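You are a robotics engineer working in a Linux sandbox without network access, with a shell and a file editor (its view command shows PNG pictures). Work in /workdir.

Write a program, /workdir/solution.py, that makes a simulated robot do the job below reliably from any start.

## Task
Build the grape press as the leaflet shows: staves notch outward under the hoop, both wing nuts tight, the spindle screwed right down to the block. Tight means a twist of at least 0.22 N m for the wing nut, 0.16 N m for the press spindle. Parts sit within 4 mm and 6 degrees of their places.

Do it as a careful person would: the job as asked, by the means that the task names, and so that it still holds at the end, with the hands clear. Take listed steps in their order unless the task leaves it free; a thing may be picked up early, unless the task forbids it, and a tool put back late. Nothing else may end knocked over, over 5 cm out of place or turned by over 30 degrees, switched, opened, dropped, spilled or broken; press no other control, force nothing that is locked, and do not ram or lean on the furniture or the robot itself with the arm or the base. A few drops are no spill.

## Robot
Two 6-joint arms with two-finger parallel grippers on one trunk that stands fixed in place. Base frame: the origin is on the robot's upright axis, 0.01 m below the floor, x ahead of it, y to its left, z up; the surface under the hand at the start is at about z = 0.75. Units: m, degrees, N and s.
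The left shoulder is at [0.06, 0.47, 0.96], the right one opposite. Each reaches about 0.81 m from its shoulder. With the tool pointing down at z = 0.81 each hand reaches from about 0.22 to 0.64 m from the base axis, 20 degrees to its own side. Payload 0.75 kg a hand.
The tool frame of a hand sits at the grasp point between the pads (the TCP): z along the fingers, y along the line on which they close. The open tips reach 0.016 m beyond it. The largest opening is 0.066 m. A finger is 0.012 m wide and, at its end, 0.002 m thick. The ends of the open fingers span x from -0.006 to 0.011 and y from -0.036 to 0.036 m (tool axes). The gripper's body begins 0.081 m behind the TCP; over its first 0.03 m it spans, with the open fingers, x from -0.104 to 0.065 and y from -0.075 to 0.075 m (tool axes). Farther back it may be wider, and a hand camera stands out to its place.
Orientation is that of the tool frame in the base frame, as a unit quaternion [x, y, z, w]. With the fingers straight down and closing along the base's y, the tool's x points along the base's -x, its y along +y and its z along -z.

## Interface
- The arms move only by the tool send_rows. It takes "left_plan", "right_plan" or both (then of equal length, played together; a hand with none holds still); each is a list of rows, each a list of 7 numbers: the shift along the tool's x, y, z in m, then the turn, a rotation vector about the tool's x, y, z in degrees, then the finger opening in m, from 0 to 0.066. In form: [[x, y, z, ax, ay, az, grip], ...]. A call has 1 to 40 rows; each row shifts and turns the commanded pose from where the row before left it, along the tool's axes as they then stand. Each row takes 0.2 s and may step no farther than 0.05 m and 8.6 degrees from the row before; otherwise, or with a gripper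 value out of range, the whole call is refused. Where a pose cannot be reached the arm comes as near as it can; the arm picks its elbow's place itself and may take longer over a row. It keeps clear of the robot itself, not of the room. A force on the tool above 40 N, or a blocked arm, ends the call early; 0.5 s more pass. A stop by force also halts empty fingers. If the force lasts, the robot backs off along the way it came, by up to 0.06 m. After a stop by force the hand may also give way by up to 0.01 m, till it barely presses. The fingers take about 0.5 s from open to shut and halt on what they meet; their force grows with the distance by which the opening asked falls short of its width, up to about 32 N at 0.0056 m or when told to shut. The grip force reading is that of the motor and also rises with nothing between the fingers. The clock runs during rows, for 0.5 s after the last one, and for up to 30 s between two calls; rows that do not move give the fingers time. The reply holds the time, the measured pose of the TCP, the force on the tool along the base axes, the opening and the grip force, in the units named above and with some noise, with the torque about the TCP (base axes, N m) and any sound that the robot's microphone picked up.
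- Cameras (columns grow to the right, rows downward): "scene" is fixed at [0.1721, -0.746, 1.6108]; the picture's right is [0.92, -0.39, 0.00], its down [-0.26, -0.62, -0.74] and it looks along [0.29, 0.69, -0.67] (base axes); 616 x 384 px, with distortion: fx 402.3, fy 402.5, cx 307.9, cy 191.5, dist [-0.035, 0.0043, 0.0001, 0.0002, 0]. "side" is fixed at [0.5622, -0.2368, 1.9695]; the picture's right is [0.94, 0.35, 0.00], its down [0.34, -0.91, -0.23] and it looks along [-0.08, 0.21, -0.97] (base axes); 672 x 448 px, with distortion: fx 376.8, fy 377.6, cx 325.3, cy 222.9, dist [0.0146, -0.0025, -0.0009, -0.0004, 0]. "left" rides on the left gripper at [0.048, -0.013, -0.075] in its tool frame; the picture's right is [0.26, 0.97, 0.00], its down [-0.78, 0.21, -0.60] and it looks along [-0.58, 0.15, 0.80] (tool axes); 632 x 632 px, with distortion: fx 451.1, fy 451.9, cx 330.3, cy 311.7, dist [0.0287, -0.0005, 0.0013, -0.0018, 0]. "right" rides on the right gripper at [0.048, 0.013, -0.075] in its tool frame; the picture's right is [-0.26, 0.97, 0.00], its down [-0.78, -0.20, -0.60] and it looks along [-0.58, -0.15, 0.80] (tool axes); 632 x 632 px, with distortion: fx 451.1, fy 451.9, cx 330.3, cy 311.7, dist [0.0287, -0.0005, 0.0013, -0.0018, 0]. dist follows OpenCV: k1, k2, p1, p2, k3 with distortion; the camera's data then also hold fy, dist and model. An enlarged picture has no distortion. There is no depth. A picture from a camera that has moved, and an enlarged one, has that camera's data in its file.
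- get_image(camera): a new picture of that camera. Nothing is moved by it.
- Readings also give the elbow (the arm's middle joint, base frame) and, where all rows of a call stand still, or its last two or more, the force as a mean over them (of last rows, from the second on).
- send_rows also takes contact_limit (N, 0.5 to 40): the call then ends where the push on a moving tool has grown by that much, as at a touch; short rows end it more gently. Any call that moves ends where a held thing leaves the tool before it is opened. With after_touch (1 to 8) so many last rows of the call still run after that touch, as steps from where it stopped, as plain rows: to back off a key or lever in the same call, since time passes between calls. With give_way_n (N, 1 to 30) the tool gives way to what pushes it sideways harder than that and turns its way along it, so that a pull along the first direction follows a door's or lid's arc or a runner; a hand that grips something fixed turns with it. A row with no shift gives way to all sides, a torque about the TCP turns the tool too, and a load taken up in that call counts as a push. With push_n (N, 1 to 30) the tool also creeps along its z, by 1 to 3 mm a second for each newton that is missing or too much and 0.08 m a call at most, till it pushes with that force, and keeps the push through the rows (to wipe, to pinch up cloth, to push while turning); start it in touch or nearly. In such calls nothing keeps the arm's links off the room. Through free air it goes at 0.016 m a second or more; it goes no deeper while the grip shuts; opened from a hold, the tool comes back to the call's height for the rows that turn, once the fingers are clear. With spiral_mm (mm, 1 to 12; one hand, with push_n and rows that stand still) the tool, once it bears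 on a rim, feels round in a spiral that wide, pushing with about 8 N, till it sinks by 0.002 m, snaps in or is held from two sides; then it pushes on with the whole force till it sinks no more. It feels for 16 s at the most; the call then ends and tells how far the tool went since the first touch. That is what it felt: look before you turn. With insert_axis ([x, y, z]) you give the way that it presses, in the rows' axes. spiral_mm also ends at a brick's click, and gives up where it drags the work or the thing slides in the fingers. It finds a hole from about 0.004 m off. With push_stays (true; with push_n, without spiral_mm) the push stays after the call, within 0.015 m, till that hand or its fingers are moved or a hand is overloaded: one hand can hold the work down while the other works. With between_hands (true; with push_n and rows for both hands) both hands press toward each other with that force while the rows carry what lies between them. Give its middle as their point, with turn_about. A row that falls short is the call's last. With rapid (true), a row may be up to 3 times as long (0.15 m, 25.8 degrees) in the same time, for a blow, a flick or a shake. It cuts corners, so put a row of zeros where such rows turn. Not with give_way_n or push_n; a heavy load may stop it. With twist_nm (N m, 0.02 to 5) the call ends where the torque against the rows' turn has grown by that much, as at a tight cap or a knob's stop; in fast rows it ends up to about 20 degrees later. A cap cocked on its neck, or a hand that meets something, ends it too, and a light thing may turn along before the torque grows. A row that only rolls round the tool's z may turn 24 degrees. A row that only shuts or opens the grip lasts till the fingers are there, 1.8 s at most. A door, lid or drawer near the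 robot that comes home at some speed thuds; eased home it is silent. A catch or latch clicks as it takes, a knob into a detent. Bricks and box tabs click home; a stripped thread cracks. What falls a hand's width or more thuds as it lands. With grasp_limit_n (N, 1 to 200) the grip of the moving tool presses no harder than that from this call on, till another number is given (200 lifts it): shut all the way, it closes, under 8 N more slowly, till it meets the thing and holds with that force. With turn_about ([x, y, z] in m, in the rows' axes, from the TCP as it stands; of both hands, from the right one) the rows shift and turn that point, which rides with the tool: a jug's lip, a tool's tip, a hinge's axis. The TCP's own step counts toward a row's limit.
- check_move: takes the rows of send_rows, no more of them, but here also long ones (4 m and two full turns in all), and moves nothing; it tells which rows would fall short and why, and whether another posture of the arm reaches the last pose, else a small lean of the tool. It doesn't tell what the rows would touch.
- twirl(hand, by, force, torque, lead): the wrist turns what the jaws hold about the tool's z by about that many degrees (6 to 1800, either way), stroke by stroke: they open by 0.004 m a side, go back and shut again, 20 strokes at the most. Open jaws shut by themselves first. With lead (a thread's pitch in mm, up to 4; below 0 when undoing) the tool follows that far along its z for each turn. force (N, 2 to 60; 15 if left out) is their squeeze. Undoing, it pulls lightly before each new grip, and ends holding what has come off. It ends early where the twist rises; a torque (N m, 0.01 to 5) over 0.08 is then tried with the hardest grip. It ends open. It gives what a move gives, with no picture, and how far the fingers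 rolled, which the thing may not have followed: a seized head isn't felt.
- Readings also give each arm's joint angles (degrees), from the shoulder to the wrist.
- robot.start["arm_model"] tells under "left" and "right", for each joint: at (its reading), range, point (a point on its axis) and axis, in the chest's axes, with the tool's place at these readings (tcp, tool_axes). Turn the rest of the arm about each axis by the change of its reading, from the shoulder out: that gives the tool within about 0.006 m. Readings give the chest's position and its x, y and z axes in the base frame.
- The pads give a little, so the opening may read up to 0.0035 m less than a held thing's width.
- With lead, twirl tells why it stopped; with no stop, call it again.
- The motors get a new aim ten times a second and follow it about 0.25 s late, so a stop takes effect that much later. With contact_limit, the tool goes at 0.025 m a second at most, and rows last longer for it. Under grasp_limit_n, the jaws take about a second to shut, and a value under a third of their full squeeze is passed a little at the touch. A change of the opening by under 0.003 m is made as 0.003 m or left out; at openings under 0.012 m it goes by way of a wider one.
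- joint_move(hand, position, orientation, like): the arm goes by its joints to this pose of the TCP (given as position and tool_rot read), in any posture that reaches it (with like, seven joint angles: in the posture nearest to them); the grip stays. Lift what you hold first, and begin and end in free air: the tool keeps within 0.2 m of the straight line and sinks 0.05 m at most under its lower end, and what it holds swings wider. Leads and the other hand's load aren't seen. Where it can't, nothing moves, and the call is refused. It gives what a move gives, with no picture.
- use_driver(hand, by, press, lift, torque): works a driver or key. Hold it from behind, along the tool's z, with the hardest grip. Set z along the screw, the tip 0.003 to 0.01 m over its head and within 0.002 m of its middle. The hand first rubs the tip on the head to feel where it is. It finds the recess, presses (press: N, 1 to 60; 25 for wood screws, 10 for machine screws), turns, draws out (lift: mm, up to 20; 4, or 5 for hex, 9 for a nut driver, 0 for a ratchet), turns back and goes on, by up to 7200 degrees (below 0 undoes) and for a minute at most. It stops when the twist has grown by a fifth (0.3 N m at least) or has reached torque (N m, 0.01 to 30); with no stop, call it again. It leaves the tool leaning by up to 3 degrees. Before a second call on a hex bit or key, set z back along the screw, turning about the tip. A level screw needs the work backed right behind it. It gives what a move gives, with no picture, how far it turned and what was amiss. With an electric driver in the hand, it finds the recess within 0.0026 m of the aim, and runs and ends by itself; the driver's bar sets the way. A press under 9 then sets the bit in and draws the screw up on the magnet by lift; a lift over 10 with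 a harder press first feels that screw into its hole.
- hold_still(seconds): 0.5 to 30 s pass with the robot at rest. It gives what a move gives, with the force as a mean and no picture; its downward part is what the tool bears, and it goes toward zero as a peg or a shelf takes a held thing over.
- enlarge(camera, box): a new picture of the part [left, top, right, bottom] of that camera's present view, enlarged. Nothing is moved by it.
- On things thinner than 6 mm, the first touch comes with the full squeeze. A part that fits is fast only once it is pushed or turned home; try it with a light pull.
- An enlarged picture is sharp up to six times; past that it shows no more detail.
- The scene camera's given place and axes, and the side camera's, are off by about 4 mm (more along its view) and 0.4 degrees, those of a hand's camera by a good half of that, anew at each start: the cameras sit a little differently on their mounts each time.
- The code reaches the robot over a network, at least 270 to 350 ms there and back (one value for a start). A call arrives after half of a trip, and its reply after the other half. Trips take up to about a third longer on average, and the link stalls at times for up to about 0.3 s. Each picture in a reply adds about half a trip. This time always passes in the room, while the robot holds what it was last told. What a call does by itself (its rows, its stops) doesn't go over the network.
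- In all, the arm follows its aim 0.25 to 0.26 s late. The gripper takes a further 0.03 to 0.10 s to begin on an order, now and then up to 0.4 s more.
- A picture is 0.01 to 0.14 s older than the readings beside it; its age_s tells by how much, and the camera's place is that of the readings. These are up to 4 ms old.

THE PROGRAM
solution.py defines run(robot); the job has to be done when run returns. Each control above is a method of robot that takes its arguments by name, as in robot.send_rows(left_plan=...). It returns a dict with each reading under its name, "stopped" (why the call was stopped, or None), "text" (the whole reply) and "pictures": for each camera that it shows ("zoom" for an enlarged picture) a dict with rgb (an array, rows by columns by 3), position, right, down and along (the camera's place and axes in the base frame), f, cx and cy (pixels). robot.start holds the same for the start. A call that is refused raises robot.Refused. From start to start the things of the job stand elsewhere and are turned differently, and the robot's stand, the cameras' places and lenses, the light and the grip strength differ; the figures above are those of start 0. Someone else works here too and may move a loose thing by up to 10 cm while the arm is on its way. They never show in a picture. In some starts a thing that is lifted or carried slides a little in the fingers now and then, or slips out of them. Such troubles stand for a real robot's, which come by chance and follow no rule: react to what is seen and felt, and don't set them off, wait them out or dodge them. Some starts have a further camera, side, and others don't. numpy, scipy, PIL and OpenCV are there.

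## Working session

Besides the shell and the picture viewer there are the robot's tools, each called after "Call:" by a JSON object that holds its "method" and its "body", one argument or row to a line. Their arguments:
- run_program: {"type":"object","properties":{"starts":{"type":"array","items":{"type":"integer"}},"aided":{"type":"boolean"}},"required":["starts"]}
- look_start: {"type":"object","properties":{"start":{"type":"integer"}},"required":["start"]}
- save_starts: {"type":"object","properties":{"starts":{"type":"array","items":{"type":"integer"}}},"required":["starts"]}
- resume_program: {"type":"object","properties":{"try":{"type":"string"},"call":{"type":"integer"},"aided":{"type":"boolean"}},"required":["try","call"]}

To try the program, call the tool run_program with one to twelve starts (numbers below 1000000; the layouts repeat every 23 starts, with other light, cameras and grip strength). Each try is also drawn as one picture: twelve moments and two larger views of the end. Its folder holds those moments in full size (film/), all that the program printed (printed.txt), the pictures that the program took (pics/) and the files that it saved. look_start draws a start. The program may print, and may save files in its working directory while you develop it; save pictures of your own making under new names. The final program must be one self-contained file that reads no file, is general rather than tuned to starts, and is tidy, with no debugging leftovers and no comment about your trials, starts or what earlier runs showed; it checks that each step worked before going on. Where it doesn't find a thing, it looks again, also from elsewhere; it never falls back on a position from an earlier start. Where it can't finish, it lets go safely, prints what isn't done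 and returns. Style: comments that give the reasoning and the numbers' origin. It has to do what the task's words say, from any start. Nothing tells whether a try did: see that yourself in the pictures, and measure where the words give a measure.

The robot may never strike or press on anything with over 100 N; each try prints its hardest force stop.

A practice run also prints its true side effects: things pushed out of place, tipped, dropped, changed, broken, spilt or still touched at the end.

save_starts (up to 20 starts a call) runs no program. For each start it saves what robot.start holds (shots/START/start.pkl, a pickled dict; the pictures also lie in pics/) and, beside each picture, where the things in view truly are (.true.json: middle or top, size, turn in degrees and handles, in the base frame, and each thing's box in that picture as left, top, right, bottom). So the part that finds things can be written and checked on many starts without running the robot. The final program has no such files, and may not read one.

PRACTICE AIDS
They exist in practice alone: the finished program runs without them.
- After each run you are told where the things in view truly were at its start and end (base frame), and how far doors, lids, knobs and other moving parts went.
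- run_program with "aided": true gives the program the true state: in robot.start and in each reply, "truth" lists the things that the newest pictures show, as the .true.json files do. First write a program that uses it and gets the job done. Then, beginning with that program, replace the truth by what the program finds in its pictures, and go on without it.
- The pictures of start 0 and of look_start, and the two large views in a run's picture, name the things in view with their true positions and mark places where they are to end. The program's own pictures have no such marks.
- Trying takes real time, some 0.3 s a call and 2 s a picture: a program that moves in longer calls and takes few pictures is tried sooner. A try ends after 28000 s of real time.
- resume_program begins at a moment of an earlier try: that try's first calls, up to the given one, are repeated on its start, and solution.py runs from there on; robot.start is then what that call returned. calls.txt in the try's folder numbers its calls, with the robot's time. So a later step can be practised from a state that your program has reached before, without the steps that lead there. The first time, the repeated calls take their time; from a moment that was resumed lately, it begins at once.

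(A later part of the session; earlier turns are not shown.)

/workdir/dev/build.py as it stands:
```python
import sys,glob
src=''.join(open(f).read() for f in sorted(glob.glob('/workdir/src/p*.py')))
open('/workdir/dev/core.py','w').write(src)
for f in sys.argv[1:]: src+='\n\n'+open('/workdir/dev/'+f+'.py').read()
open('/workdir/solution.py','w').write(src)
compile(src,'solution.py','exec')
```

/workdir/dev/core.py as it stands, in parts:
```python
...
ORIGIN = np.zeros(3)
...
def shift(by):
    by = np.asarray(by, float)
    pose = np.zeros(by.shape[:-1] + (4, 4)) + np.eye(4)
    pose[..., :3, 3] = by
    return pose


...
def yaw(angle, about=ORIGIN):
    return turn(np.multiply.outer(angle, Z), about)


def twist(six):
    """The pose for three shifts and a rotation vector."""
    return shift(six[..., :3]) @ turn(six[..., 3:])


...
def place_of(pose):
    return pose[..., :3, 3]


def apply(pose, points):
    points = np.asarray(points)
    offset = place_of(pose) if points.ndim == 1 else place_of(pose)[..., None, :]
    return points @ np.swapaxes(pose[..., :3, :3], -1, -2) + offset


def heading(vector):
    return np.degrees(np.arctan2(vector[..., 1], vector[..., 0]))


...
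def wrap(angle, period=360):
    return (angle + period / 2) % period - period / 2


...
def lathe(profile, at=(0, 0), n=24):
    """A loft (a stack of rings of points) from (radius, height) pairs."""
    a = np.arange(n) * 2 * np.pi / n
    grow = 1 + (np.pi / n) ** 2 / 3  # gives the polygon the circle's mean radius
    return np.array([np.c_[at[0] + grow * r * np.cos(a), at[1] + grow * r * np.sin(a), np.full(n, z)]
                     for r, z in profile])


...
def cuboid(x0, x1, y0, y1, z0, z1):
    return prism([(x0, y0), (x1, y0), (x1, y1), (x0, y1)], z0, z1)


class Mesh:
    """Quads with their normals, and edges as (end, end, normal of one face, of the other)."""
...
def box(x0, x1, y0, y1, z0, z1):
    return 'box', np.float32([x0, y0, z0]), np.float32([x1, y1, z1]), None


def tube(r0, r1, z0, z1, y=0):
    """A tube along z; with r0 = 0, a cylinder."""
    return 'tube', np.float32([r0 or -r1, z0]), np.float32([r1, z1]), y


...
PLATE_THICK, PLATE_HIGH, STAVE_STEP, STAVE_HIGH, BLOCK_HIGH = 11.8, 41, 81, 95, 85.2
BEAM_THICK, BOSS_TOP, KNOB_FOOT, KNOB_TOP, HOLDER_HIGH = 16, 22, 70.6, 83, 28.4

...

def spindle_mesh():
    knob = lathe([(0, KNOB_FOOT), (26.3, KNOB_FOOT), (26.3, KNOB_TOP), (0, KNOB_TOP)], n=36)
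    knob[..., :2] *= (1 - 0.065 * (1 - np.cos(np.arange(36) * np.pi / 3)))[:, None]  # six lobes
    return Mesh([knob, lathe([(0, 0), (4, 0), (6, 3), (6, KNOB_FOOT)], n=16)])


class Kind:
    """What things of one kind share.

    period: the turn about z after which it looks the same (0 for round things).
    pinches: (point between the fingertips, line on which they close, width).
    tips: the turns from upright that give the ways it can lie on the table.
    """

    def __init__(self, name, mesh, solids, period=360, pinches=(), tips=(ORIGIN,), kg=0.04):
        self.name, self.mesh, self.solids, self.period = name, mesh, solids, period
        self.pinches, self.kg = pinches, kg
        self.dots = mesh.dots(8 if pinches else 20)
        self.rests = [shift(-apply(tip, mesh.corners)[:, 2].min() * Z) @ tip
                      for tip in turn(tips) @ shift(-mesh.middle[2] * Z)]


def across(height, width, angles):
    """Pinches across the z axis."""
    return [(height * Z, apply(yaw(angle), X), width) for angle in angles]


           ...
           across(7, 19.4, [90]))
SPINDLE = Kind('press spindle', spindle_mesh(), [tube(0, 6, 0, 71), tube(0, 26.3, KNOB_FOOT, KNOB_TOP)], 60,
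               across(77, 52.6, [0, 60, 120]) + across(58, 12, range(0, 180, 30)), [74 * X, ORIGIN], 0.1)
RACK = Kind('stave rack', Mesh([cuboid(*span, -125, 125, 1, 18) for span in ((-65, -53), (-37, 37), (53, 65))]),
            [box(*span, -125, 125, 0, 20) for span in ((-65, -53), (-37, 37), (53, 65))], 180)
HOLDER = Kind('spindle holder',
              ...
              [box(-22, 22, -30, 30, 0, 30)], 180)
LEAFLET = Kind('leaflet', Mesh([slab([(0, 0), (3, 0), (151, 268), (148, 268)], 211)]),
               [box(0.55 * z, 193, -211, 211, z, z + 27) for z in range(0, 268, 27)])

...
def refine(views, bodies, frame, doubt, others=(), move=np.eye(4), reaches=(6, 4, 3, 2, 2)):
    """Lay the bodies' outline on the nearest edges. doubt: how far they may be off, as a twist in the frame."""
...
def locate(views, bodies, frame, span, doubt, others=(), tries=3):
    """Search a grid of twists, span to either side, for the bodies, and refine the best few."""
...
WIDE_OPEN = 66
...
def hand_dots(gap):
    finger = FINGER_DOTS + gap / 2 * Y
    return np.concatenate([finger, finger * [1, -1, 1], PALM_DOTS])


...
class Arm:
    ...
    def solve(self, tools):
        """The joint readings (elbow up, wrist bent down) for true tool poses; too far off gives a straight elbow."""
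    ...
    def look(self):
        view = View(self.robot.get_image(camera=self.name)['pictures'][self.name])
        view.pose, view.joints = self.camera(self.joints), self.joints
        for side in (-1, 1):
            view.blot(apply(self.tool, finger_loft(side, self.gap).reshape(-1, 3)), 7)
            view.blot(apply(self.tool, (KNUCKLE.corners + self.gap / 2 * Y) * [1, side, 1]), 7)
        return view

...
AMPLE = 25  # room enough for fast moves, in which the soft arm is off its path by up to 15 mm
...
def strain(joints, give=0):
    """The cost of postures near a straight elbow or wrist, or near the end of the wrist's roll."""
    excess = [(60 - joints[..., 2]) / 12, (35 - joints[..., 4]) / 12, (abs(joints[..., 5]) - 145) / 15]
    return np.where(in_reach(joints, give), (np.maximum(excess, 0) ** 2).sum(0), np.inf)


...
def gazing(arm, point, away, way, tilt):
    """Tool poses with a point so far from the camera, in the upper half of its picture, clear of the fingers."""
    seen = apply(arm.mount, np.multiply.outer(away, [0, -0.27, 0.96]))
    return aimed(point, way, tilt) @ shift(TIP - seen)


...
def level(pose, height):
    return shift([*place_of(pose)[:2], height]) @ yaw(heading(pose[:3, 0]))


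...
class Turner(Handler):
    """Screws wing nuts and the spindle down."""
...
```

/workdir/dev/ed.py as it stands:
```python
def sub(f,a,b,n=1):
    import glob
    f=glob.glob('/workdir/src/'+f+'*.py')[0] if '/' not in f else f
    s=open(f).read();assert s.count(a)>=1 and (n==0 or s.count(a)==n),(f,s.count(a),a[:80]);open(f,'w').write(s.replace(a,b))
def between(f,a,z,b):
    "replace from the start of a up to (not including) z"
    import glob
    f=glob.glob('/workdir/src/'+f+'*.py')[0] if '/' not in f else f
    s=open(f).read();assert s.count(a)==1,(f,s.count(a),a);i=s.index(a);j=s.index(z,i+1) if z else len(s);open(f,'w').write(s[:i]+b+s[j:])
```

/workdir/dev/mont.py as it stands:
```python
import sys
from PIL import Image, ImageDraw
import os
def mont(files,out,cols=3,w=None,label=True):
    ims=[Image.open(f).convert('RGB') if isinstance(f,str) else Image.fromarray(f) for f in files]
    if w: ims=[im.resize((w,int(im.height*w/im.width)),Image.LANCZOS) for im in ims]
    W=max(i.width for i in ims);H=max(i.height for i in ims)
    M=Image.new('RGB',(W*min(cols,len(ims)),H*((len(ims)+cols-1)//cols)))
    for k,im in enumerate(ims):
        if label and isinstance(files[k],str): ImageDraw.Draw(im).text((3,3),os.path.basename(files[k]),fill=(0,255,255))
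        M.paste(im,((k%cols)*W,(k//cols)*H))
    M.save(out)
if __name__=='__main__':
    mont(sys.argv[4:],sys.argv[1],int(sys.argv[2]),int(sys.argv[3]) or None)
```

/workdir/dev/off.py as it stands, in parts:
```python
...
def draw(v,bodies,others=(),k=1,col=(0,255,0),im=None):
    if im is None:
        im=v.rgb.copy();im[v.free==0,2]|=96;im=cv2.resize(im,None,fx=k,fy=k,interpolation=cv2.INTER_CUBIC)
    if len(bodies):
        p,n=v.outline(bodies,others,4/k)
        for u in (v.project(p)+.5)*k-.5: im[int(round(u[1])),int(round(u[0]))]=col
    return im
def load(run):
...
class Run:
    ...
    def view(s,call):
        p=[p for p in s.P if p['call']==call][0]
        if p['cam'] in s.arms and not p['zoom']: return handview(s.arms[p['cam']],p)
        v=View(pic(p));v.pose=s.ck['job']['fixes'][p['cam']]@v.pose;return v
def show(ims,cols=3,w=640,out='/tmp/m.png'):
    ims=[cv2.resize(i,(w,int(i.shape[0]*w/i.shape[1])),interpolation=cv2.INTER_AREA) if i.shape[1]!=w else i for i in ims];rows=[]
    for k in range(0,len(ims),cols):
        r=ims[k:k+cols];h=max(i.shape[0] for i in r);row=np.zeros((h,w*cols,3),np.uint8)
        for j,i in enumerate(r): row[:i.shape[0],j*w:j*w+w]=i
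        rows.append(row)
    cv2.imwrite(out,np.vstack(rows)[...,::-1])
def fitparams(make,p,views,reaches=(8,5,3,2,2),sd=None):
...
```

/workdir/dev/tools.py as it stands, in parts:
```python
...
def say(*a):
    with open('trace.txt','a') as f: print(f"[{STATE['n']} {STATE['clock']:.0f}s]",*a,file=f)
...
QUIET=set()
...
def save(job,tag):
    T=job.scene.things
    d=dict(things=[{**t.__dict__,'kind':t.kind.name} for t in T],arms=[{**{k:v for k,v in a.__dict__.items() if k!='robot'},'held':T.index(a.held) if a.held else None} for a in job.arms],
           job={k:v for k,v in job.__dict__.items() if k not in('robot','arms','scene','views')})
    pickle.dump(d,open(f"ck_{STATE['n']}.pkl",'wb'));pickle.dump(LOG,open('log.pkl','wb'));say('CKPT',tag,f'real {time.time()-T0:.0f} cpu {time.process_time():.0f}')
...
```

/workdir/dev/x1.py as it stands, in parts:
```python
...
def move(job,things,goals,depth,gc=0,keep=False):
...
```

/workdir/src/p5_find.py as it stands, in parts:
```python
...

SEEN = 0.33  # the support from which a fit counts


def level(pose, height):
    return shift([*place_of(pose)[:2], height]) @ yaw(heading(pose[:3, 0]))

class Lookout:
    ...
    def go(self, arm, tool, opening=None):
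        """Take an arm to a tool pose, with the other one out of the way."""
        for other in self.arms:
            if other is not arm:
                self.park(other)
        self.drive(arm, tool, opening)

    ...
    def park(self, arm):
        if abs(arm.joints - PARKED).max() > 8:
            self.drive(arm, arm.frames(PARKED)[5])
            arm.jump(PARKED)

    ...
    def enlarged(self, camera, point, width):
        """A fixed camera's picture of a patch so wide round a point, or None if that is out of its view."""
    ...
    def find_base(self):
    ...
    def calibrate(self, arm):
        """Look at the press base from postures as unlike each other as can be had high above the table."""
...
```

```bash
cd /workdir/dev; cat > /tmp/k.py <<'E'
from off import *
r=Run('024_start22');T=r.ck['things'];K={k.name:k for k in vars(core).values() if isinstance(k,Kind)}
sp=[t for t in T if t['kind']=='press spindle'][0];oth=[(K[t['kind']].mesh,t['pose']) for t in T if t is not sp];ims=[];o=[]
for p in r.P:
    if p['cam']!='right': continue
    v=r.view(p['call']);t=[t for t in p['state']['truth'] if t['name']=='press spindle'][0]
    P=level(sp['pose'],t['foot_top_z'][0]*1000)
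    f=locate([v],[(SPINDLE.mesh,P)],P,[0,0,3,0,0,30],[.4,.4,2,.2,.2,90],oth);Q=f.move@P
    o.append(f"{wrap(heading(Q[:3,0])-t['yaw'],60):.0f}/{f.support:.2f}")
    if len(o) in(5,12,21): ims.append(draw(v,[(SPINDLE.mesh,Q)],oth))
print(*o);show(ims,3,520)
E
rm -f /tmp/m.png; PYTHONPATH=. OMP_NUM_THREADS=1 python3 /tmp/k.py
```

```text
Traceback (most recent call last):
  File "/tmp/k.py", line 1, in <module>
    from off import *
  File "/workdir/dev/off.py", line 4, in <module>
    from core import *
  File "/workdir/dev/core.py", line 19, in <module>
    import cv2
ModuleNotFoundError: No module named 'cv2'
```

View /tmp/m.png

```text
The path /tmp/m.png does not exist. Please provide a valid path.
```

```bash
cd /workdir/dev; cat > py <<'E'
#!/bin/bash
cd /workdir/dev; PYTHONPATH=/workdir/dev:$PYTHONPATH OMP_NUM_THREADS=1 python3 "$@"
E
chmod +x py; rm -f /tmp/m.png; ./py /tmp/k.py
```

```text
29/0.54 28/0.48 30/0.45 26/0.46 29/0.51 28/0.52 21/0.43 28/0.45 29/0.50 28/0.46 21/0.45 25/0.48 -26/0.41 28/0.49 -29/0.45 15/0.41 28/0.47 21/0.45 -20/0.39 20/0.39 -30/0.44 29/0.53 30/0.51
```

View /tmp/m.png

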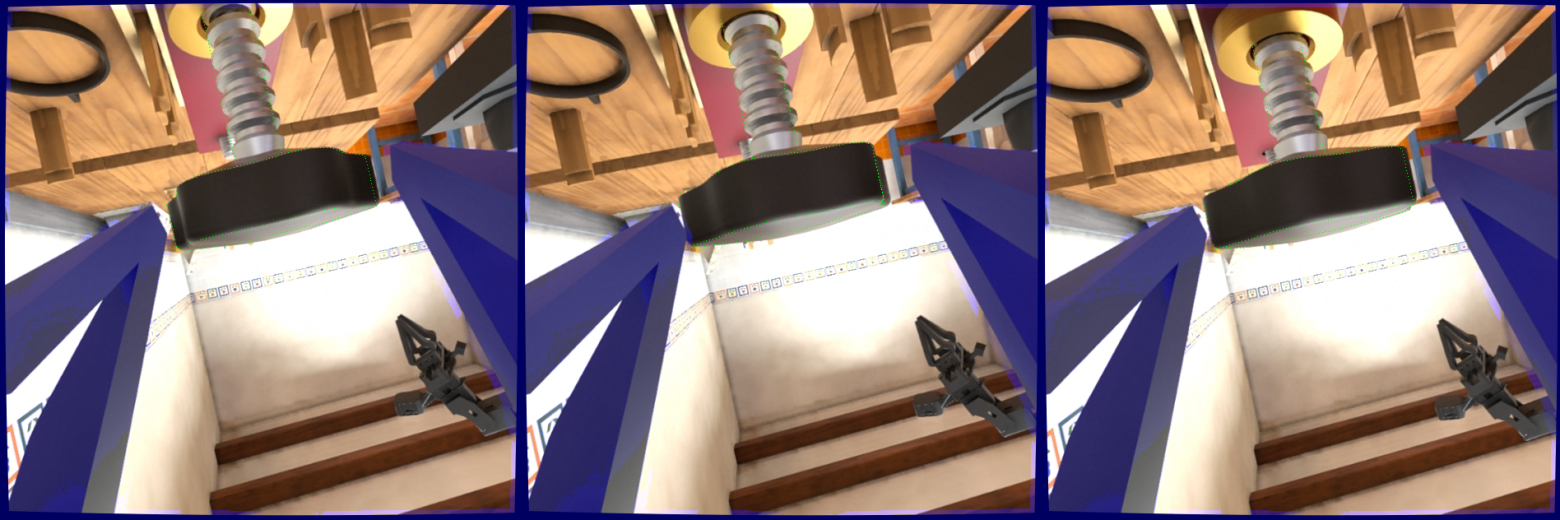

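```bash
cd /workdir/dev; cat > /tmp/k.py <<'E'
from off import *
r=Run('024_start22');T=r.ck['things'];K={k.name:k for k in vars(core).values() if isinstance(k,Kind)}
sp=[t for t in T if t['kind']=='press spindle'][0];oth=[(K[t['kind']].mesh,t['pose']) for t in T if t is not sp];V=[];PP=[]
for p in r.P:
    if p['cam']!='right': continue
    v=r.view(p['call']);t=[t for t in p['state']['truth'] if t['name']=='press spindle'][0]
    P=shift([*sp['pose'][:2,3],t['foot_top_z'][0]*1000])@yaw(t['yaw']+30)
    f=locate([v],[(SPINDLE.mesh,P)],P,[0,0,3,0,0,0],[.4,.4,2,.2,.2,.1],oth);V.append(v);PP.append(f.move@P)
def mesh(p,shaft=True):
    k=lathe([(0,p[2]-p[4]),(p[0],p[2]),(p[0],p[3]),(0,p[3]+p[5])],n=48)
    k[...,:2]*=(1-p[1]/100*(1-np.cos(np.arange(48)*np.pi/4)))[:,None]
    return Mesh([k]+[lathe([(0,0),(4,0),(6,3),(6,70)],n=16)]*shaft)
I=list(range(0,14,2))
p=fitparams(lambda p,k:([(mesh(p,False),PP[I[k]]@shift(p[6+3*k:9+3*k]))],[]),[26.3,6.5,70.6,83,1,1]+[0]*21,[V[i] for i in I],sd=[5]*6+[.4]*21)
M=mesh(p);o=[];ims=[]
for v,P in zip(V,PP):
    P0=level(P,P[2,3])@yaw(-heading(P[:3,0]))
    f=locate([v],[(M,P0)],P0,[0,0,3,0,0,30],[.4,.4,2,.2,.2,90],oth);Q=f.move@P0;o.append(f"{wrap(heading(Q[:3,0])-heading(P[:3,0]),60):.0f}/{f.support:.2f}")
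    if len(o) in(5,12,21): ims.append(draw(v,[(M,Q)],oth,2)[200:700,340:1000])
print(*o)
r=Run('023_start22');ims+=[cv2.imread(f)[...,::-1] for f in sorted(glob.glob('/workdir/runs/023_start22/d*check_place0.jpg'))[:3]]
show(ims,3,480)
E
rm -f /tmp/m.png; ./py /tmp/k.py | cut -c1-330
```

```text
sup 0.75 p [26.74  6.83 70.78 82.93  1.    2.68  0.4  -0.38  0.05 -0.36  0.29 -0.03  0.59  0.02  0.02 -1.21 -0.03 -0.05  0.26  0.41 -0.01 -0.01 -0.7   0.   -0.36  0.48  0.02] sd [0.05 0.13 0.15 0.15 5.   0.03 0.17 0.08 0.15 0.11 0.16 0.15 0.05 0.18 0.15 0.09 0.17 0.15 0.15 0.11 0.15 0.19 0.05 0.15 0.17 0.09 0.15]
0/0.63 -2/0.59 -1/0.60 0/0.60 1/0.59 -2/0.62 1/0.56 -5/0.60 2/0.60 -2/0.62 2/0.58 -0/0.61 4/0.52 -2/0.64 -0/0.56 -2/0.58 4/0.54 1/0.57 1/0.63 -2/0.60 -2/0.60 8/0.52 2/0.61
```

View /tmp/m.png

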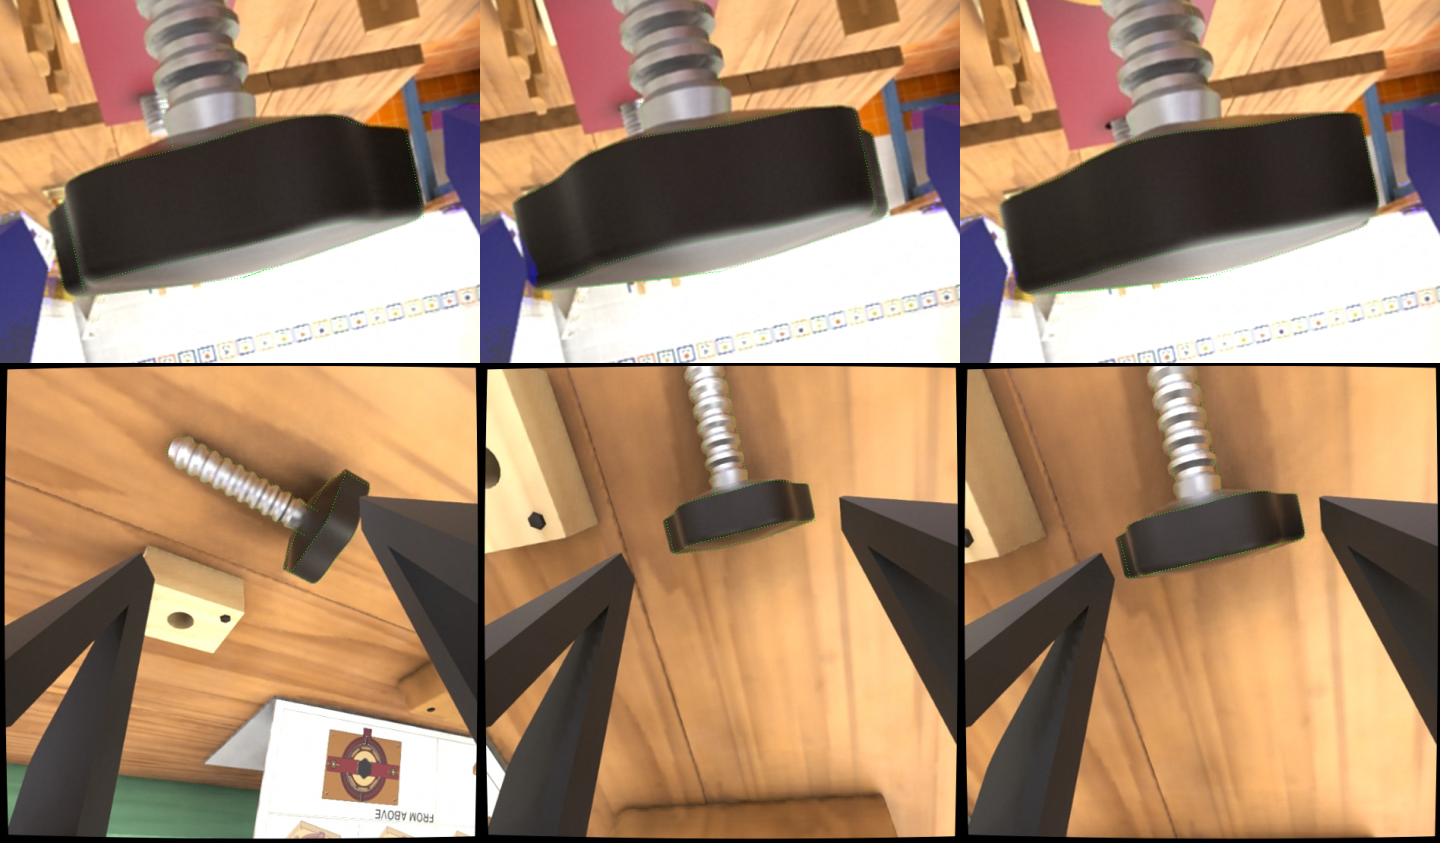

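```bash
cd /workdir/dev; cat > /tmp/k.py <<'E'
from off import *
r=Run('024_start22');T=r.ck['things'];K={k.name:k for k in vars(core).values() if isinstance(k,Kind)}
sp=[t for t in T if t['kind']=='press spindle'][0];oth=[(K[t['kind']].mesh,t['pose']) for t in T if t is not sp];V=[];PP=[]
def mesh(p):
    k=lathe([(0,70.8),(26.7,70.8),(26.7,82.9),(0,85.6)],n=48)
    k[...,:2]*=(1-.068*(1-np.cos(np.arange(48)*np.pi/4)))[:,None]
    pr=[(0,p[7]),(p[8],p[7])]
    for i in range(9,-1,-1):
        z=p[2]-i*p[3];pr+=[(p[1],z-p[5]),(p[0],z-p[4]),(p[0],z+p[4]),(p[1],z+p[5])]
    return Mesh([k,lathe(pr+[(p[6],p[2]+p[5]+.5),(p[6],70.8)],n=12)])
p0=[6.8,5.2,61,6,.6,2.3,5.8,0,4]
for p in r.P[:8]:
    if p['cam']!='right': continue
    v=r.view(p['call']);t=[t for t in p['state']['truth'] if t['name']=='press spindle'][0]
    P=shift([*sp['pose'][:2,3],t['foot_top_z'][0]*1000])@yaw(t['yaw']+30)
    f=locate([v],[(mesh(p0),P)],P,[0,0,3,0,0,0],[.4,.4,2,.2,.2,.1],oth);V.append(v);PP.append(f.move@P)
V=V[::2];PP=PP[::2]
sc=[np.mean([refine([v],[(mesh(p0[:2]+[z]+p0[3:]),P)],P,[.01]*6,oth,reaches=(2,)).support for v,P in zip(V,PP)]) for z in np.arange(58,64,.5)];print(np.round(sc,2));p0[2]=58+.5*np.argmax(sc)
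p=fitparams(lambda p,k:([(mesh(p),PP[k]@twist(p[9+6*k:15+6*k]))],oth),p0+[0]*24,V,sd=[2]*9+[.4]*24)[:9]
r=Run('023_start22');c=int(os.path.basename(sorted(glob.glob('/workdir/runs/023_start22/d*check_place0.jpg'))[0])[1:5]);v=r.view(c)
P=[t for t in pickle.load(open('/workdir/runs/019_start22/ck_154.pkl','rb'))['things'] if t['kind']=='press spindle'][0]['pose']
fs=[(locate([v],[(mesh(p),Q)],shift(apply(Q,45*Z)),[20,20,0,0,0,20],[10,10,1,3,3,10]),Q) for Q in P@yaw(np.arange(0,60,15))];f,Q=max(fs,key=lambda x:x[0].support);print(f.support)
V+=[v];PP+=[f.move@Q]
p=fitparams(lambda p,k:([(mesh(p),PP[k]@twist(p[9+6*k:15+6*k]))],oth),list(p)+[0]*30,V,sd=[2]*9+[.4]*30)
show([draw(V[k],[(mesh(p),PP[k]@twist(p[9+6*k:15+6*k]))],oth,3)[a:a+600,b:b+850] for k,a,b in((0,0,500),(4,250,550))],2,750)
E
rm -f /tmp/m.png; ./py /tmp/k.py | cut -c1-100
```

```text
[0.32 0.33 0.36 0.33 0.36 0.32 0.4  0.37 0.33 0.36 0.32 0.37]
sup 0.73 p [ 6.95  5.54 61.44  6.02  0.77  2.27  5.5   0.    4.    0.54 -0.56 -0.02 -0.13 -0.15 -0.1
0.17301548
sup 0.62 p [ 6.94  5.53 61.44  6.02  0.77  2.26  5.24 -0.89  2.71  0.55 -0.56 -0.03 -0.13 -0.16 -0.1
 -0.05 -0.14 -0.    0.1   0.03 -0.02] sd [0.02 0.02 0.02 0.01 0.01 0.01 0.19 0.35 0.35 0.1  0.06 0.0
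```

View /tmp/m.png

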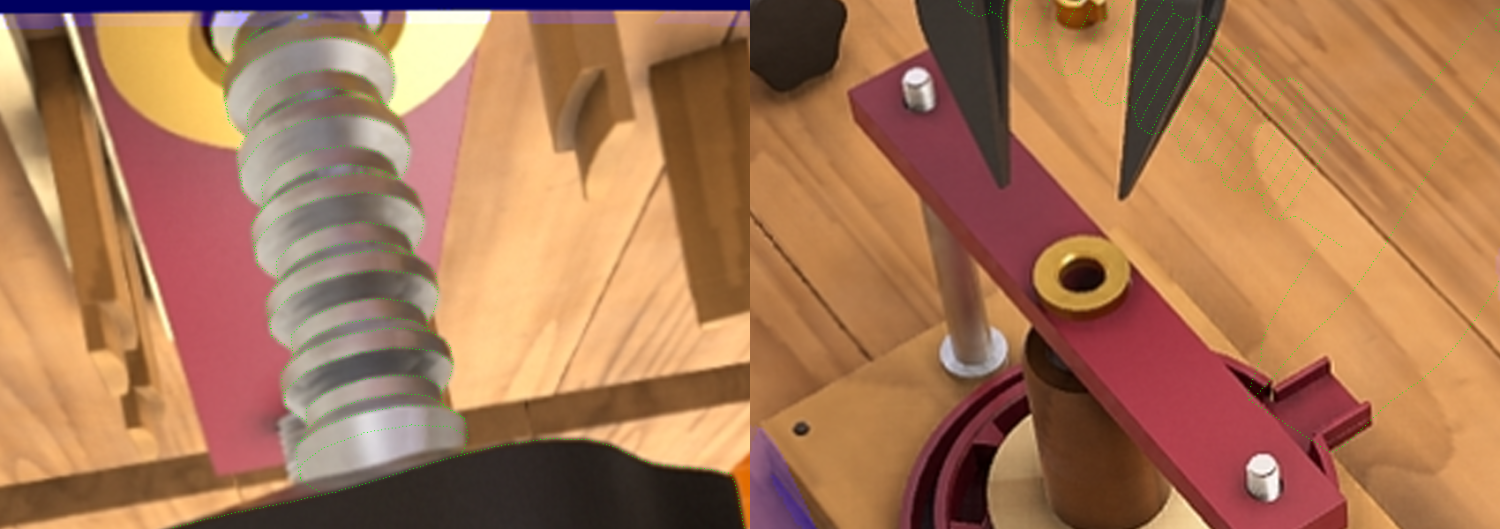

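```bash
cd /workdir/dev; cat > /tmp/e.py <<'E'
from ed import *
between('p1','def spindle_mesh','class Kind','''def spindle_mesh():
    knob = lathe([(0, 68), (26.7, KNOB_FOOT), (26.7, KNOB_TOP), (0, 85.6)], n=48)
    knob[..., :2] *= (1 - 0.068 * (1 - np.cos(np.arange(48) * np.pi / 4)))[:, None]  # six lobes
    ridges = [(r, z + dz) for z in np.arange(7.4, 60, 6) for r, dz in ((5.5, -2.3), (7, -0.8), (7, 0.8), (5.5, 2.3))]
    return Mesh([knob, lathe([(0, 0), (5.5, 0), *ridges, (5.5, 59.1), (7, 60.6), (7, 69)], n=12)])


''')
sub('p1','16, 22, 70.6, 83, 28.4','16, 22, 70.8, 82.9, 28.4')
between('p1',"SPINDLE = Kind","RACK = Kind",'''SPINDLE = Kind('press spindle', spindle_mesh(), [tube(0, 7, 0, 71), tube(0, 26.3, KNOB_FOOT, KNOB_TOP)], 60,
               across(77, 52.6, [0, 60, 120]) + across(58, 14, range(0, 180, 30)), [75 * X, ORIGIN], 0.1)
''')
E
./py /tmp/e.py; cd ..; python3 dev/build.py; cd dev; cat > /tmp/k.py <<'E'
from off import *
r=Run('012_start0');print([(p['call'],p['cam'][:2]) for p in r.P[:45]]);print(r.ck['job'].keys())
show([r.view(p['call']).rgb for p in r.P if p['call']<62 and (p['cam'] in('left','right'))],6,260)
E
rm -f /tmp/m.png; ./py /tmp/k.py
```

```text
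[(5, 'si'), (6, 'sc'), (7, 'si'), (8, 'sc'), (9, 'si'), (10, 'si'), (11, 'si'), (12, 'si'), (13, 'si'), (14, 'si'), (15, 'si'), (16, 'si'), (17, 'sc'), (18, 'sc'), (19, 'sc'), (20, 'sc'), (21, 'sc'), (22, 'sc'), (23, 'sc'), (24, 'sc'), (26, 'le'), (28, 'le'), (30, 'le'), (32, 'le'), (34, 'le'), (36, 'le'), (38, 'le'), (40, 'le'), (42, 'le'), (45, 'ri'), (47, 'ri'), (49, 'ri'), (51, 'ri'), (53, 'ri'), (55, 'ri'), (57, 'ri'), (59, 'ri'), (61, 'ri'), (64, 'le'), (74, 'le'), (83, 'le'), (91, 'le'), (95, 'le'), (96, 'si'), (97, 'sc')]
dict_keys(['fixed', 'fixes', 'middle'])
```

View /tmp/m.png

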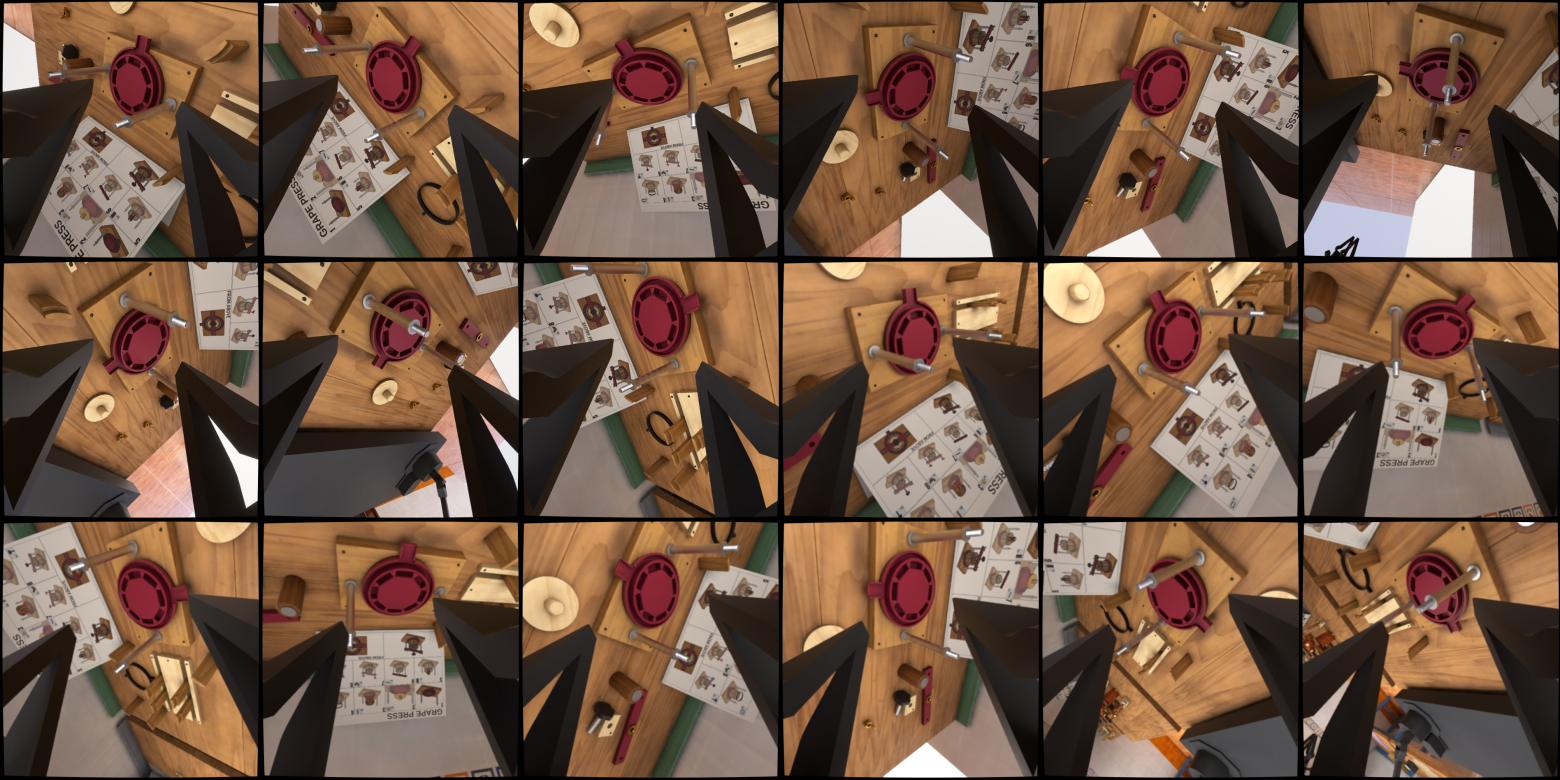

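```bash
cd /workdir/dev; cat >> ../src/p5_find.py <<'E'

    def overlook(self, arm, point):
        """A hand's picture of the table round a point, from above everything that stands on it."""
        ways = heading(point - arm.shoulder) + np.arange(-160, 161, 20)
        away, way, tilt = (a.ravel() for a in np.meshgrid([400, 460, 520, 600], ways, np.arange(-50, 51, 5)))
        tools = gazing(arm, point, away, way, tilt)
        joints = arm.solve(tools)
        slant = np.degrees(np.arccos((place_of(tools @ arm.mount) - point)[:, 2] / away))
        cost = strain(joints) + ((slant - 30) / 10) ** 2 + abs(away - 460) / 60 + abs(joints - arm.joints).max(1) / 60
        low = apply(tools, hand_dots(WIDE_OPEN))[..., 2].min(1) < self.scene.table + LEAFLET_HIGH + AMPLE
        self.go(arm, tools[np.where(low, np.inf, cost).argmin()], WIDE_OPEN)
        return arm.look()

    def survey(self, places):
        """Pictures of places on the table from the fixed cameras and from the nearer hand."""
        points = [np.array([x, y, self.scene.table + 20]) for x, y in places]
        for arm in self.arms:
            self.park(arm)
        views = [self.enlarged(camera, point, 380) for camera in self.fixed for point in points]
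        return list(filter(None, views)) + [self.overlook(self.arms[int(point[1] < 0)], point) for point in points]
E
cat > /tmp/e.py <<'E'
from ed import *
sub('p1','BEAM_THICK, BOSS_TOP, KNOB_FOOT, KNOB_TOP, HOLDER_HIGH = 16, 22, 70.8, 82.9, 28.4','BEAM_THICK, BOSS_TOP, KNOB_FOOT, KNOB_TOP = 16, 22, 70.8, 82.9\nRACK_HIGH, HOLDER_HIGH, LEAFLET_HIGH = 18, 28.4, 268')
sub('p1','cuboid(*span, -125, 125, 1, 18) for span in ((-65, -53), (-37, 37), (53, 65))]),','cuboid(*span, -125, 125, 1, RACK_HIGH) for span in RACK_BARS]),')
sub('p1','box(*span, -125, 125, 0, 20) for span in ((-65, -53), (-37, 37), (53, 65))]','box(*span, -125, 125, 0, RACK_HIGH) for span in RACK_BARS]')
sub('p1',"RACK = Kind","RACK_BARS = (-65, -53), (-37, 37), (53, 65)\nRACK = Kind")
sub('p1','(151, 268), (148, 268)','(151, LEAFLET_HIGH), (148, LEAFLET_HIGH)');sub('p1','range(0, 268, 27)','range(0, LEAFLET_HIGH, 27)')
sub('p5',"SEEN = 0.33  # the support from which a fit counts\n","""SEEN = 0.33  # the support from which a fit counts
# Pictures of these places cover what the arms can reach of the table.
PATCHES = [(x, side * y) for side in (-1, 1) for x, y in ((300, 160), (500, 190), (700, 190),
                                                          (700, 470), (500, 470), (300, 470))]
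""")
E
./py /tmp/e.py; cat > x2.py <<'E'
@guarded
def run(robot):
    job=Turner(robot);job.find_base();QUIET.add('calibrate')
    for a in job.arms: job.calibrate(a);say(a.calibrate(),a.faults)
    save(job,'cal');V=job.survey(PATCHES);save(job,'survey')
    for v in V: v.image=None
    pickle.dump([{**v.__dict__,'blockers':[]} for v in V],open('views.pkl','wb'))
E
cd ..; python3 dev/build.py tools x1 x2
```

```text
(no output)
```

Call:
{"method": "run_program", "body": {
  "starts": [2,3,5,11,18,20],
  "aided": true
}}

```text
start 2: the program ran to its end; ended at 158 s after 98 calls; force stops 0; side effects: none; picture: runs/025_start2/film.png
truly, at the start (base frame, m): oak stave middle [0.515, 0.287, 0.782], turned -28.0 degrees; oak stave middle [0.347, 0.28, 0.782], turned -132.0 degrees; oak stave middle [0.386, 0.158, 0.782], turned -136.0 degrees; oak stave middle [0.378, 0.058, 0.782], turned 10.0 degrees; oak stave middle [0.508, 0.395, 0.782], turned 32.0 degrees; oak stave middle [0.627, 0.202, 0.782], turned 173.0 degrees; oak stave middle [0.619, 0.138, 0.782], turned 173.0 degrees; oak stave middle [0.612, 0.073, 0.782], turned 173.0 degrees; iron hoop middle [0.75, 0.184, 0.741], turned -9.0 degrees; pressing plate middle [0.534, -0.617, 0.755], turned -76.0 degrees; pressing block middle [0.685, -0.336, 0.777], turned 119.0 degrees; press beam middle [0.766, -0.444, 0.745], turned -173.0 degrees; wing nut middle [0.446, -0.361, 0.746], turned -158.0 degrees; wing nut middle [0.405, -0.468, 0.746], turned -60.0 degrees; press spindle middle [0.522, -0.45, 0.751], turned -178.0 degrees
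truly, at the end (base frame, m): oak stave middle [0.515, 0.287, 0.782], turned -28.0 degrees; oak stave middle [0.347, 0.28, 0.782], turned -132.0 degrees; oak stave middle [0.386, 0.158, 0.782], turned -136.0 degrees; oak stave middle [0.378, 0.058, 0.782], turned 10.0 degrees; oak stave middle [0.508, 0.395, 0.782], turned 32.0 degrees; oak stave middle [0.627, 0.202, 0.782], turned 173.0 degrees; oak stave middle [0.619, 0.138, 0.782], turned 173.0 degrees; oak stave middle [0.612, 0.073, 0.782], turned 173.0 degrees; iron hoop middle [0.75, 0.184, 0.741], turned -9.0 degrees; pressing plate middle [0.534, -0.617, 0.755], turned -76.0 degrees; pressing block middle [0.685, -0.336, 0.777], turned 119.0 degrees; press beam middle [0.766, -0.444, 0.745], turned -173.0 degrees; wing nut middle [0.446, -0.361, 0.746], turned -158.0 degrees; wing nut middle [0.405, -0.468, 0.746], turned -60.0 degrees; press spindle middle [0.522, -0.45, 0.751], turned -178.0 degrees

start 3: the program ran to its end; ended at 166 s after 97 calls; force stops 0; side effects: none; picture: runs/025_start3/film.png
truly, at the start (base frame, m): oak stave middle [0.429, 0.333, 0.782], turned -146.0 degrees; oak stave middle [0.299, 0.231, 0.782], turned -106.0 degrees; oak stave middle [0.4, 0.253, 0.782], turned 96.0 degrees; oak stave middle [0.456, 0.116, 0.782], turned 176.0 degrees; oak stave middle [0.573, 0.385, 0.782], turned -111.0 degrees; oak stave middle [0.555, 0.239, 0.782], turned 176.0 degrees; oak stave middle [0.551, 0.174, 0.782], turned 176.0 degrees; oak stave middle [0.546, 0.109, 0.782], turned 176.0 degrees; iron hoop middle [0.716, 0.203, 0.741], turned -13.0 degrees; pressing plate middle [0.624, -0.19, 0.755], turned 66.0 degrees; pressing block middle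 [0.598, -0.305, 0.777], turned 92.0 degrees; press beam middle [0.689, -0.507, 0.745], turned -106.0 degrees; wing nut middle [0.359, -0.27, 0.746], turned -50.0 degrees; wing nut middle [0.282, -0.554, 0.746], turned -12.0 degrees; press spindle middle [0.552, -0.46, 0.752], turned 86.0 degrees
truly, at the end (base frame, m): oak stave middle [0.429, 0.333, 0.782], turned -146.0 degrees; oak stave middle [0.299, 0.231, 0.782], turned -106.0 degrees; oak stave middle [0.4, 0.253, 0.782], turned 96.0 degrees; oak stave middle [0.456, 0.116, 0.782], turned 176.0 degrees; oak stave middle [0.573, 0.385, 0.782], turned -111.0 degrees; oak stave middle [0.555, 0.239, 0.782], turned 176.0 degrees; oak stave middle [0.551, 0.174, 0.782], turned 176.0 degrees; oak stave middle [0.546, 0.109, 0.782], turned 176.0 degrees; iron hoop middle [0.716, 0.203, 0.741], turned -13.0 degrees; pressing plate middle [0.624, -0.19, 0.755], turned 66.0 degrees; pressing block middle [0.598, -0.305, 0.777], turned 92.0 degrees; press beam middle [0.689, -0.507, 0.745], turned -106.0 degrees; wing nut middle [0.359, -0.27, 0.746], turned -50.0 degrees; wing nut middle [0.282, -0.554, 0.746], turned -12.0 degrees; press spindle middle [0.552, -0.46, 0.752], turned 86.0 degrees

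start 5: the program ran to its end; ended at 154 s after 98 calls; force stops 0; side effects: none; picture: runs/025_start5/film.png
truly, at the start (base frame, m): oak stave middle [0.367, 0.458, 0.797], turned -58.0 degrees; oak stave middle [0.38, 0.334, 0.797], turned -149.0 degrees; oak stave middle [0.415, 0.368, 0.797], turned -174.0 degrees; oak stave middle [0.443, 0.25, 0.797], turned -3.0 degrees; oak stave middle [0.55, 0.543, 0.797], turned -33.0 degrees; oak stave middle [0.498, 0.443, 0.797], turned -174.0 degrees; oak stave middle [0.505, 0.378, 0.797], turned -174.0 degrees; oak stave middle [0.512, 0.314, 0.797], turned -174.0 degrees; iron hoop middle [0.604, 0.369, 0.757], turned 4.0 degrees; pressing plate middle [0.367, -0.197, 0.77], turned -122.0 degrees; pressing block middle [0.471, -0.127, 0.792], turned 112.0 degrees; press beam middle [0.718, -0.266, 0.761], turned 102.0 degrees; wing nut middle [0.501, -0.259, 0.761], turned 79.0 degrees; wing nut middle [0.405, -0.368, 0.761], turned -159.0 degrees; press spindle middle [0.606, -0.197, 0.767], turned 149.0 degrees
truly, at the end (base frame, m): oak stave middle [0.367, 0.458, 0.797], turned -58.0 degrees; oak stave middle [0.38, 0.334, 0.797], turned -149.0 degrees; oak stave middle [0.415, 0.368, 0.797], turned -174.0 degrees; oak stave middle [0.443, 0.25, 0.797], turned -3.0 degrees; oak stave middle [0.55, 0.543, 0.797], turned -33.0 degrees; oak stave middle [0.498, 0.443, 0.797], turned -174.0 degrees; oak stave middle [0.505, 0.378, 0.797], turned -174.0 degrees; oak stave middle [0.512, 0.314, 0.797], turned -174.0 degrees; iron hoop middle [0.604, 0.369, 0.757], turned 4.0 degrees; pressing plate middle [0.367, -0.197, 0.77], turned -122.0 degrees; pressing block middle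 [0.471, -0.127, 0.792], turned 112.0 degrees; press beam middle [0.718, -0.266, 0.761], turned 102.0 degrees; wing nut middle [0.501, -0.259, 0.761], turned 79.0 degrees; wing nut middle [0.405, -0.368, 0.761], turned -159.0 degrees; press spindle middle [0.606, -0.197, 0.767], turned 149.0 degrees

start 11: the program ran to its end; ended at 162 s after 98 calls; force stops 0; side effects: none; picture: runs/025_start11/film.png
truly, at the start (base frame, m): oak stave middle [0.37, 0.316, 0.778], turned -103.0 degrees; oak stave middle [0.459, 0.293, 0.778], turned 122.0 degrees; oak stave middle [0.373, 0.132, 0.778], turned -55.0 degrees; oak stave middle [0.545, 0.125, 0.778], turned 19.0 degrees; oak stave middle [0.585, 0.376, 0.778], turned -177.0 degrees; oak stave middle [0.589, 0.311, 0.778], turned -177.0 degrees; oak stave middle [0.593, 0.247, 0.778], turned -177.0 degrees; oak stave middle [0.612, 0.118, 0.778], turned -118.0 degrees; iron hoop middle [0.721, 0.313, 0.737], turned -8.0 degrees; pressing plate middle [0.411, -0.178, 0.751], turned -59.0 degrees; pressing block middle [0.635, -0.223, 0.773], turned -50.0 degrees; press beam middle [0.74, -0.252, 0.741], turned -83.0 degrees; wing nut middle [0.433, -0.38, 0.742], turned 152.0 degrees; wing nut middle [0.462, -0.45, 0.742], turned -63.0 degrees; press spindle middle [0.676, -0.371, 0.747], turned -56.0 degrees
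truly, at the end (base frame, m): oak stave middle [0.37, 0.316, 0.778], turned -103.0 degrees; oak stave middle [0.459, 0.293, 0.778], turned 122.0 degrees; oak stave middle [0.373, 0.132, 0.778], turned -55.0 degrees; oak stave middle [0.545, 0.125, 0.778], turned 19.0 degrees; oak stave middle [0.585, 0.376, 0.778], turned -177.0 degrees; oak stave middle [0.589, 0.311, 0.778], turned -177.0 degrees; oak stave middle [0.593, 0.247, 0.778], turned -177.0 degrees; oak stave middle [0.612, 0.118, 0.778], turned -118.0 degrees; iron hoop middle [0.721, 0.313, 0.737], turned -8.0 degrees; pressing plate middle [0.411, -0.178, 0.751], turned -59.0 degrees; pressing block middle [0.635, -0.223, 0.773], turned -50.0 degrees; press beam middle [0.74, -0.252, 0.741], turned -83.0 degrees; wing nut middle [0.433, -0.38, 0.742], turned 152.0 degrees; wing nut middle [0.462, -0.45, 0.742], turned -63.0 degrees; press spindle middle [0.676, -0.371, 0.747], turned -56.0 degrees

start 18: the program ran to its end; ended at 159 s after 98 calls; force stops 0; side effects: none; picture: runs/025_start18/film.png
truly, at the start (base frame, m): oak stave middle [0.389, 0.333, 0.783], turned 82.0 degrees; oak stave middle [0.429, 0.22, 0.783], turned 104.0 degrees; oak stave middle [0.476, 0.131, 0.783], turned -174.0 degrees; oak stave middle [0.517, 0.025, 0.783], turned -54.0 degrees; oak stave middle [0.505, 0.369, 0.783], turned -46.0 degrees; oak stave middle [0.56, 0.204, 0.783], turned -174.0 degrees; oak stave middle [0.566, 0.14, 0.783], turned -174.0 degrees; oak stave middle [0.572, 0.075, 0.783], turned -174.0 degrees; iron hoop middle [0.713, 0.104, 0.743], turned -31.0 degrees; pressing plate middle [0.353, -0.447, 0.756], turned -67.0 degrees; pressing block middle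 [0.539, -0.359, 0.778], turned -95.0 degrees; press beam middle [0.576, -0.623, 0.747], turned -71.0 degrees; wing nut middle [0.439, -0.394, 0.747], turned 111.0 degrees; wing nut middle [0.49, -0.559, 0.747], turned 112.0 degrees; press spindle middle [0.683, -0.406, 0.753], turned 123.0 degrees; copper coil middle [0.392, 0.899, 0.797], turned -84.0 degrees
truly, at the end (base frame, m): oak stave middle [0.389, 0.333, 0.783], turned 82.0 degrees; oak stave middle [0.429, 0.22, 0.783], turned 104.0 degrees; oak stave middle [0.476, 0.131, 0.783], turned -174.0 degrees; oak stave middle [0.517, 0.025, 0.783], turned -54.0 degrees; oak stave middle [0.505, 0.369, 0.783], turned -46.0 degrees; oak stave middle [0.56, 0.204, 0.783], turned -174.0 degrees; oak stave middle [0.566, 0.14, 0.783], turned -174.0 degrees; oak stave middle [0.572, 0.075, 0.783], turned -174.0 degrees; iron hoop middle [0.713, 0.104, 0.743], turned -31.0 degrees; pressing plate middle [0.353, -0.447, 0.756], turned -67.0 degrees; pressing block middle [0.539, -0.359, 0.778], turned -95.0 degrees; press beam middle [0.576, -0.623, 0.747], turned -71.0 degrees; wing nut middle [0.439, -0.394, 0.747], turned 111.0 degrees; wing nut middle [0.49, -0.559, 0.747], turned 112.0 degrees; press spindle middle [0.683, -0.406, 0.753], turned 123.0 degrees

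start 20: the program ran to its end; ended at 147 s after 98 calls; force stops 0; side effects: none; picture: runs/025_start20/film.png
truly, at the start (base frame, m): oak stave middle [0.446, 0.47, 0.788], turned -105.0 degrees; oak stave middle [0.425, 0.312, 0.788], turned 103.0 degrees; oak stave middle [0.541, 0.243, 0.788], turned -173.0 degrees; oak stave middle [0.51, 0.218, 0.788], turned 25.0 degrees; oak stave middle [0.698, 0.431, 0.788], turned 114.0 degrees; oak stave middle [0.623, 0.318, 0.788], turned -173.0 degrees; oak stave middle [0.631, 0.253, 0.788], turned -173.0 degrees; oak stave middle [0.728, 0.13, 0.788], turned 108.0 degrees; iron hoop middle [0.746, 0.29, 0.748], turned 7.0 degrees; pressing plate middle [0.515, -0.215, 0.761], turned 155.0 degrees; pressing block middle [0.769, -0.195, 0.783], turned -24.0 degrees; press beam middle [0.799, -0.369, 0.752], turned 94.0 degrees; wing nut middle [0.417, -0.232, 0.752], turned 66.0 degrees; wing nut middle [0.648, -0.417, 0.752], turned 99.0 degrees; press spindle middle [0.713, -0.364, 0.782], turned 97.0 degrees
truly, at the end (base frame, m): oak stave middle [0.446, 0.47, 0.788], turned -105.0 degrees; oak stave middle [0.425, 0.312, 0.788], turned 103.0 degrees; oak stave middle [0.541, 0.243, 0.788], turned -173.0 degrees; oak stave middle [0.51, 0.218, 0.788], turned 25.0 degrees; oak stave middle [0.698, 0.431, 0.788], turned 114.0 degrees; oak stave middle [0.623, 0.318, 0.788], turned -173.0 degrees; oak stave middle [0.631, 0.253, 0.788], turned -173.0 degrees; oak stave middle [0.728, 0.13, 0.788], turned 108.0 degrees; iron hoop middle [0.746, 0.29, 0.748], turned 7.0 degrees; pressing plate middle [0.515, -0.215, 0.761], turned 155.0 degrees; pressing block middle [0.769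, -0.195, 0.783], turned -24.0 degrees; press beam middle [0.799, -0.369, 0.752], turned 94.0 degrees; wing nut middle [0.417, -0.232, 0.752], turned 66.0 degrees; wing nut middle [0.648, -0.417, 0.752], turned 99.0 degrees; press spindle middle [0.713, -0.364, 0.782], turned 97.0 degrees
```

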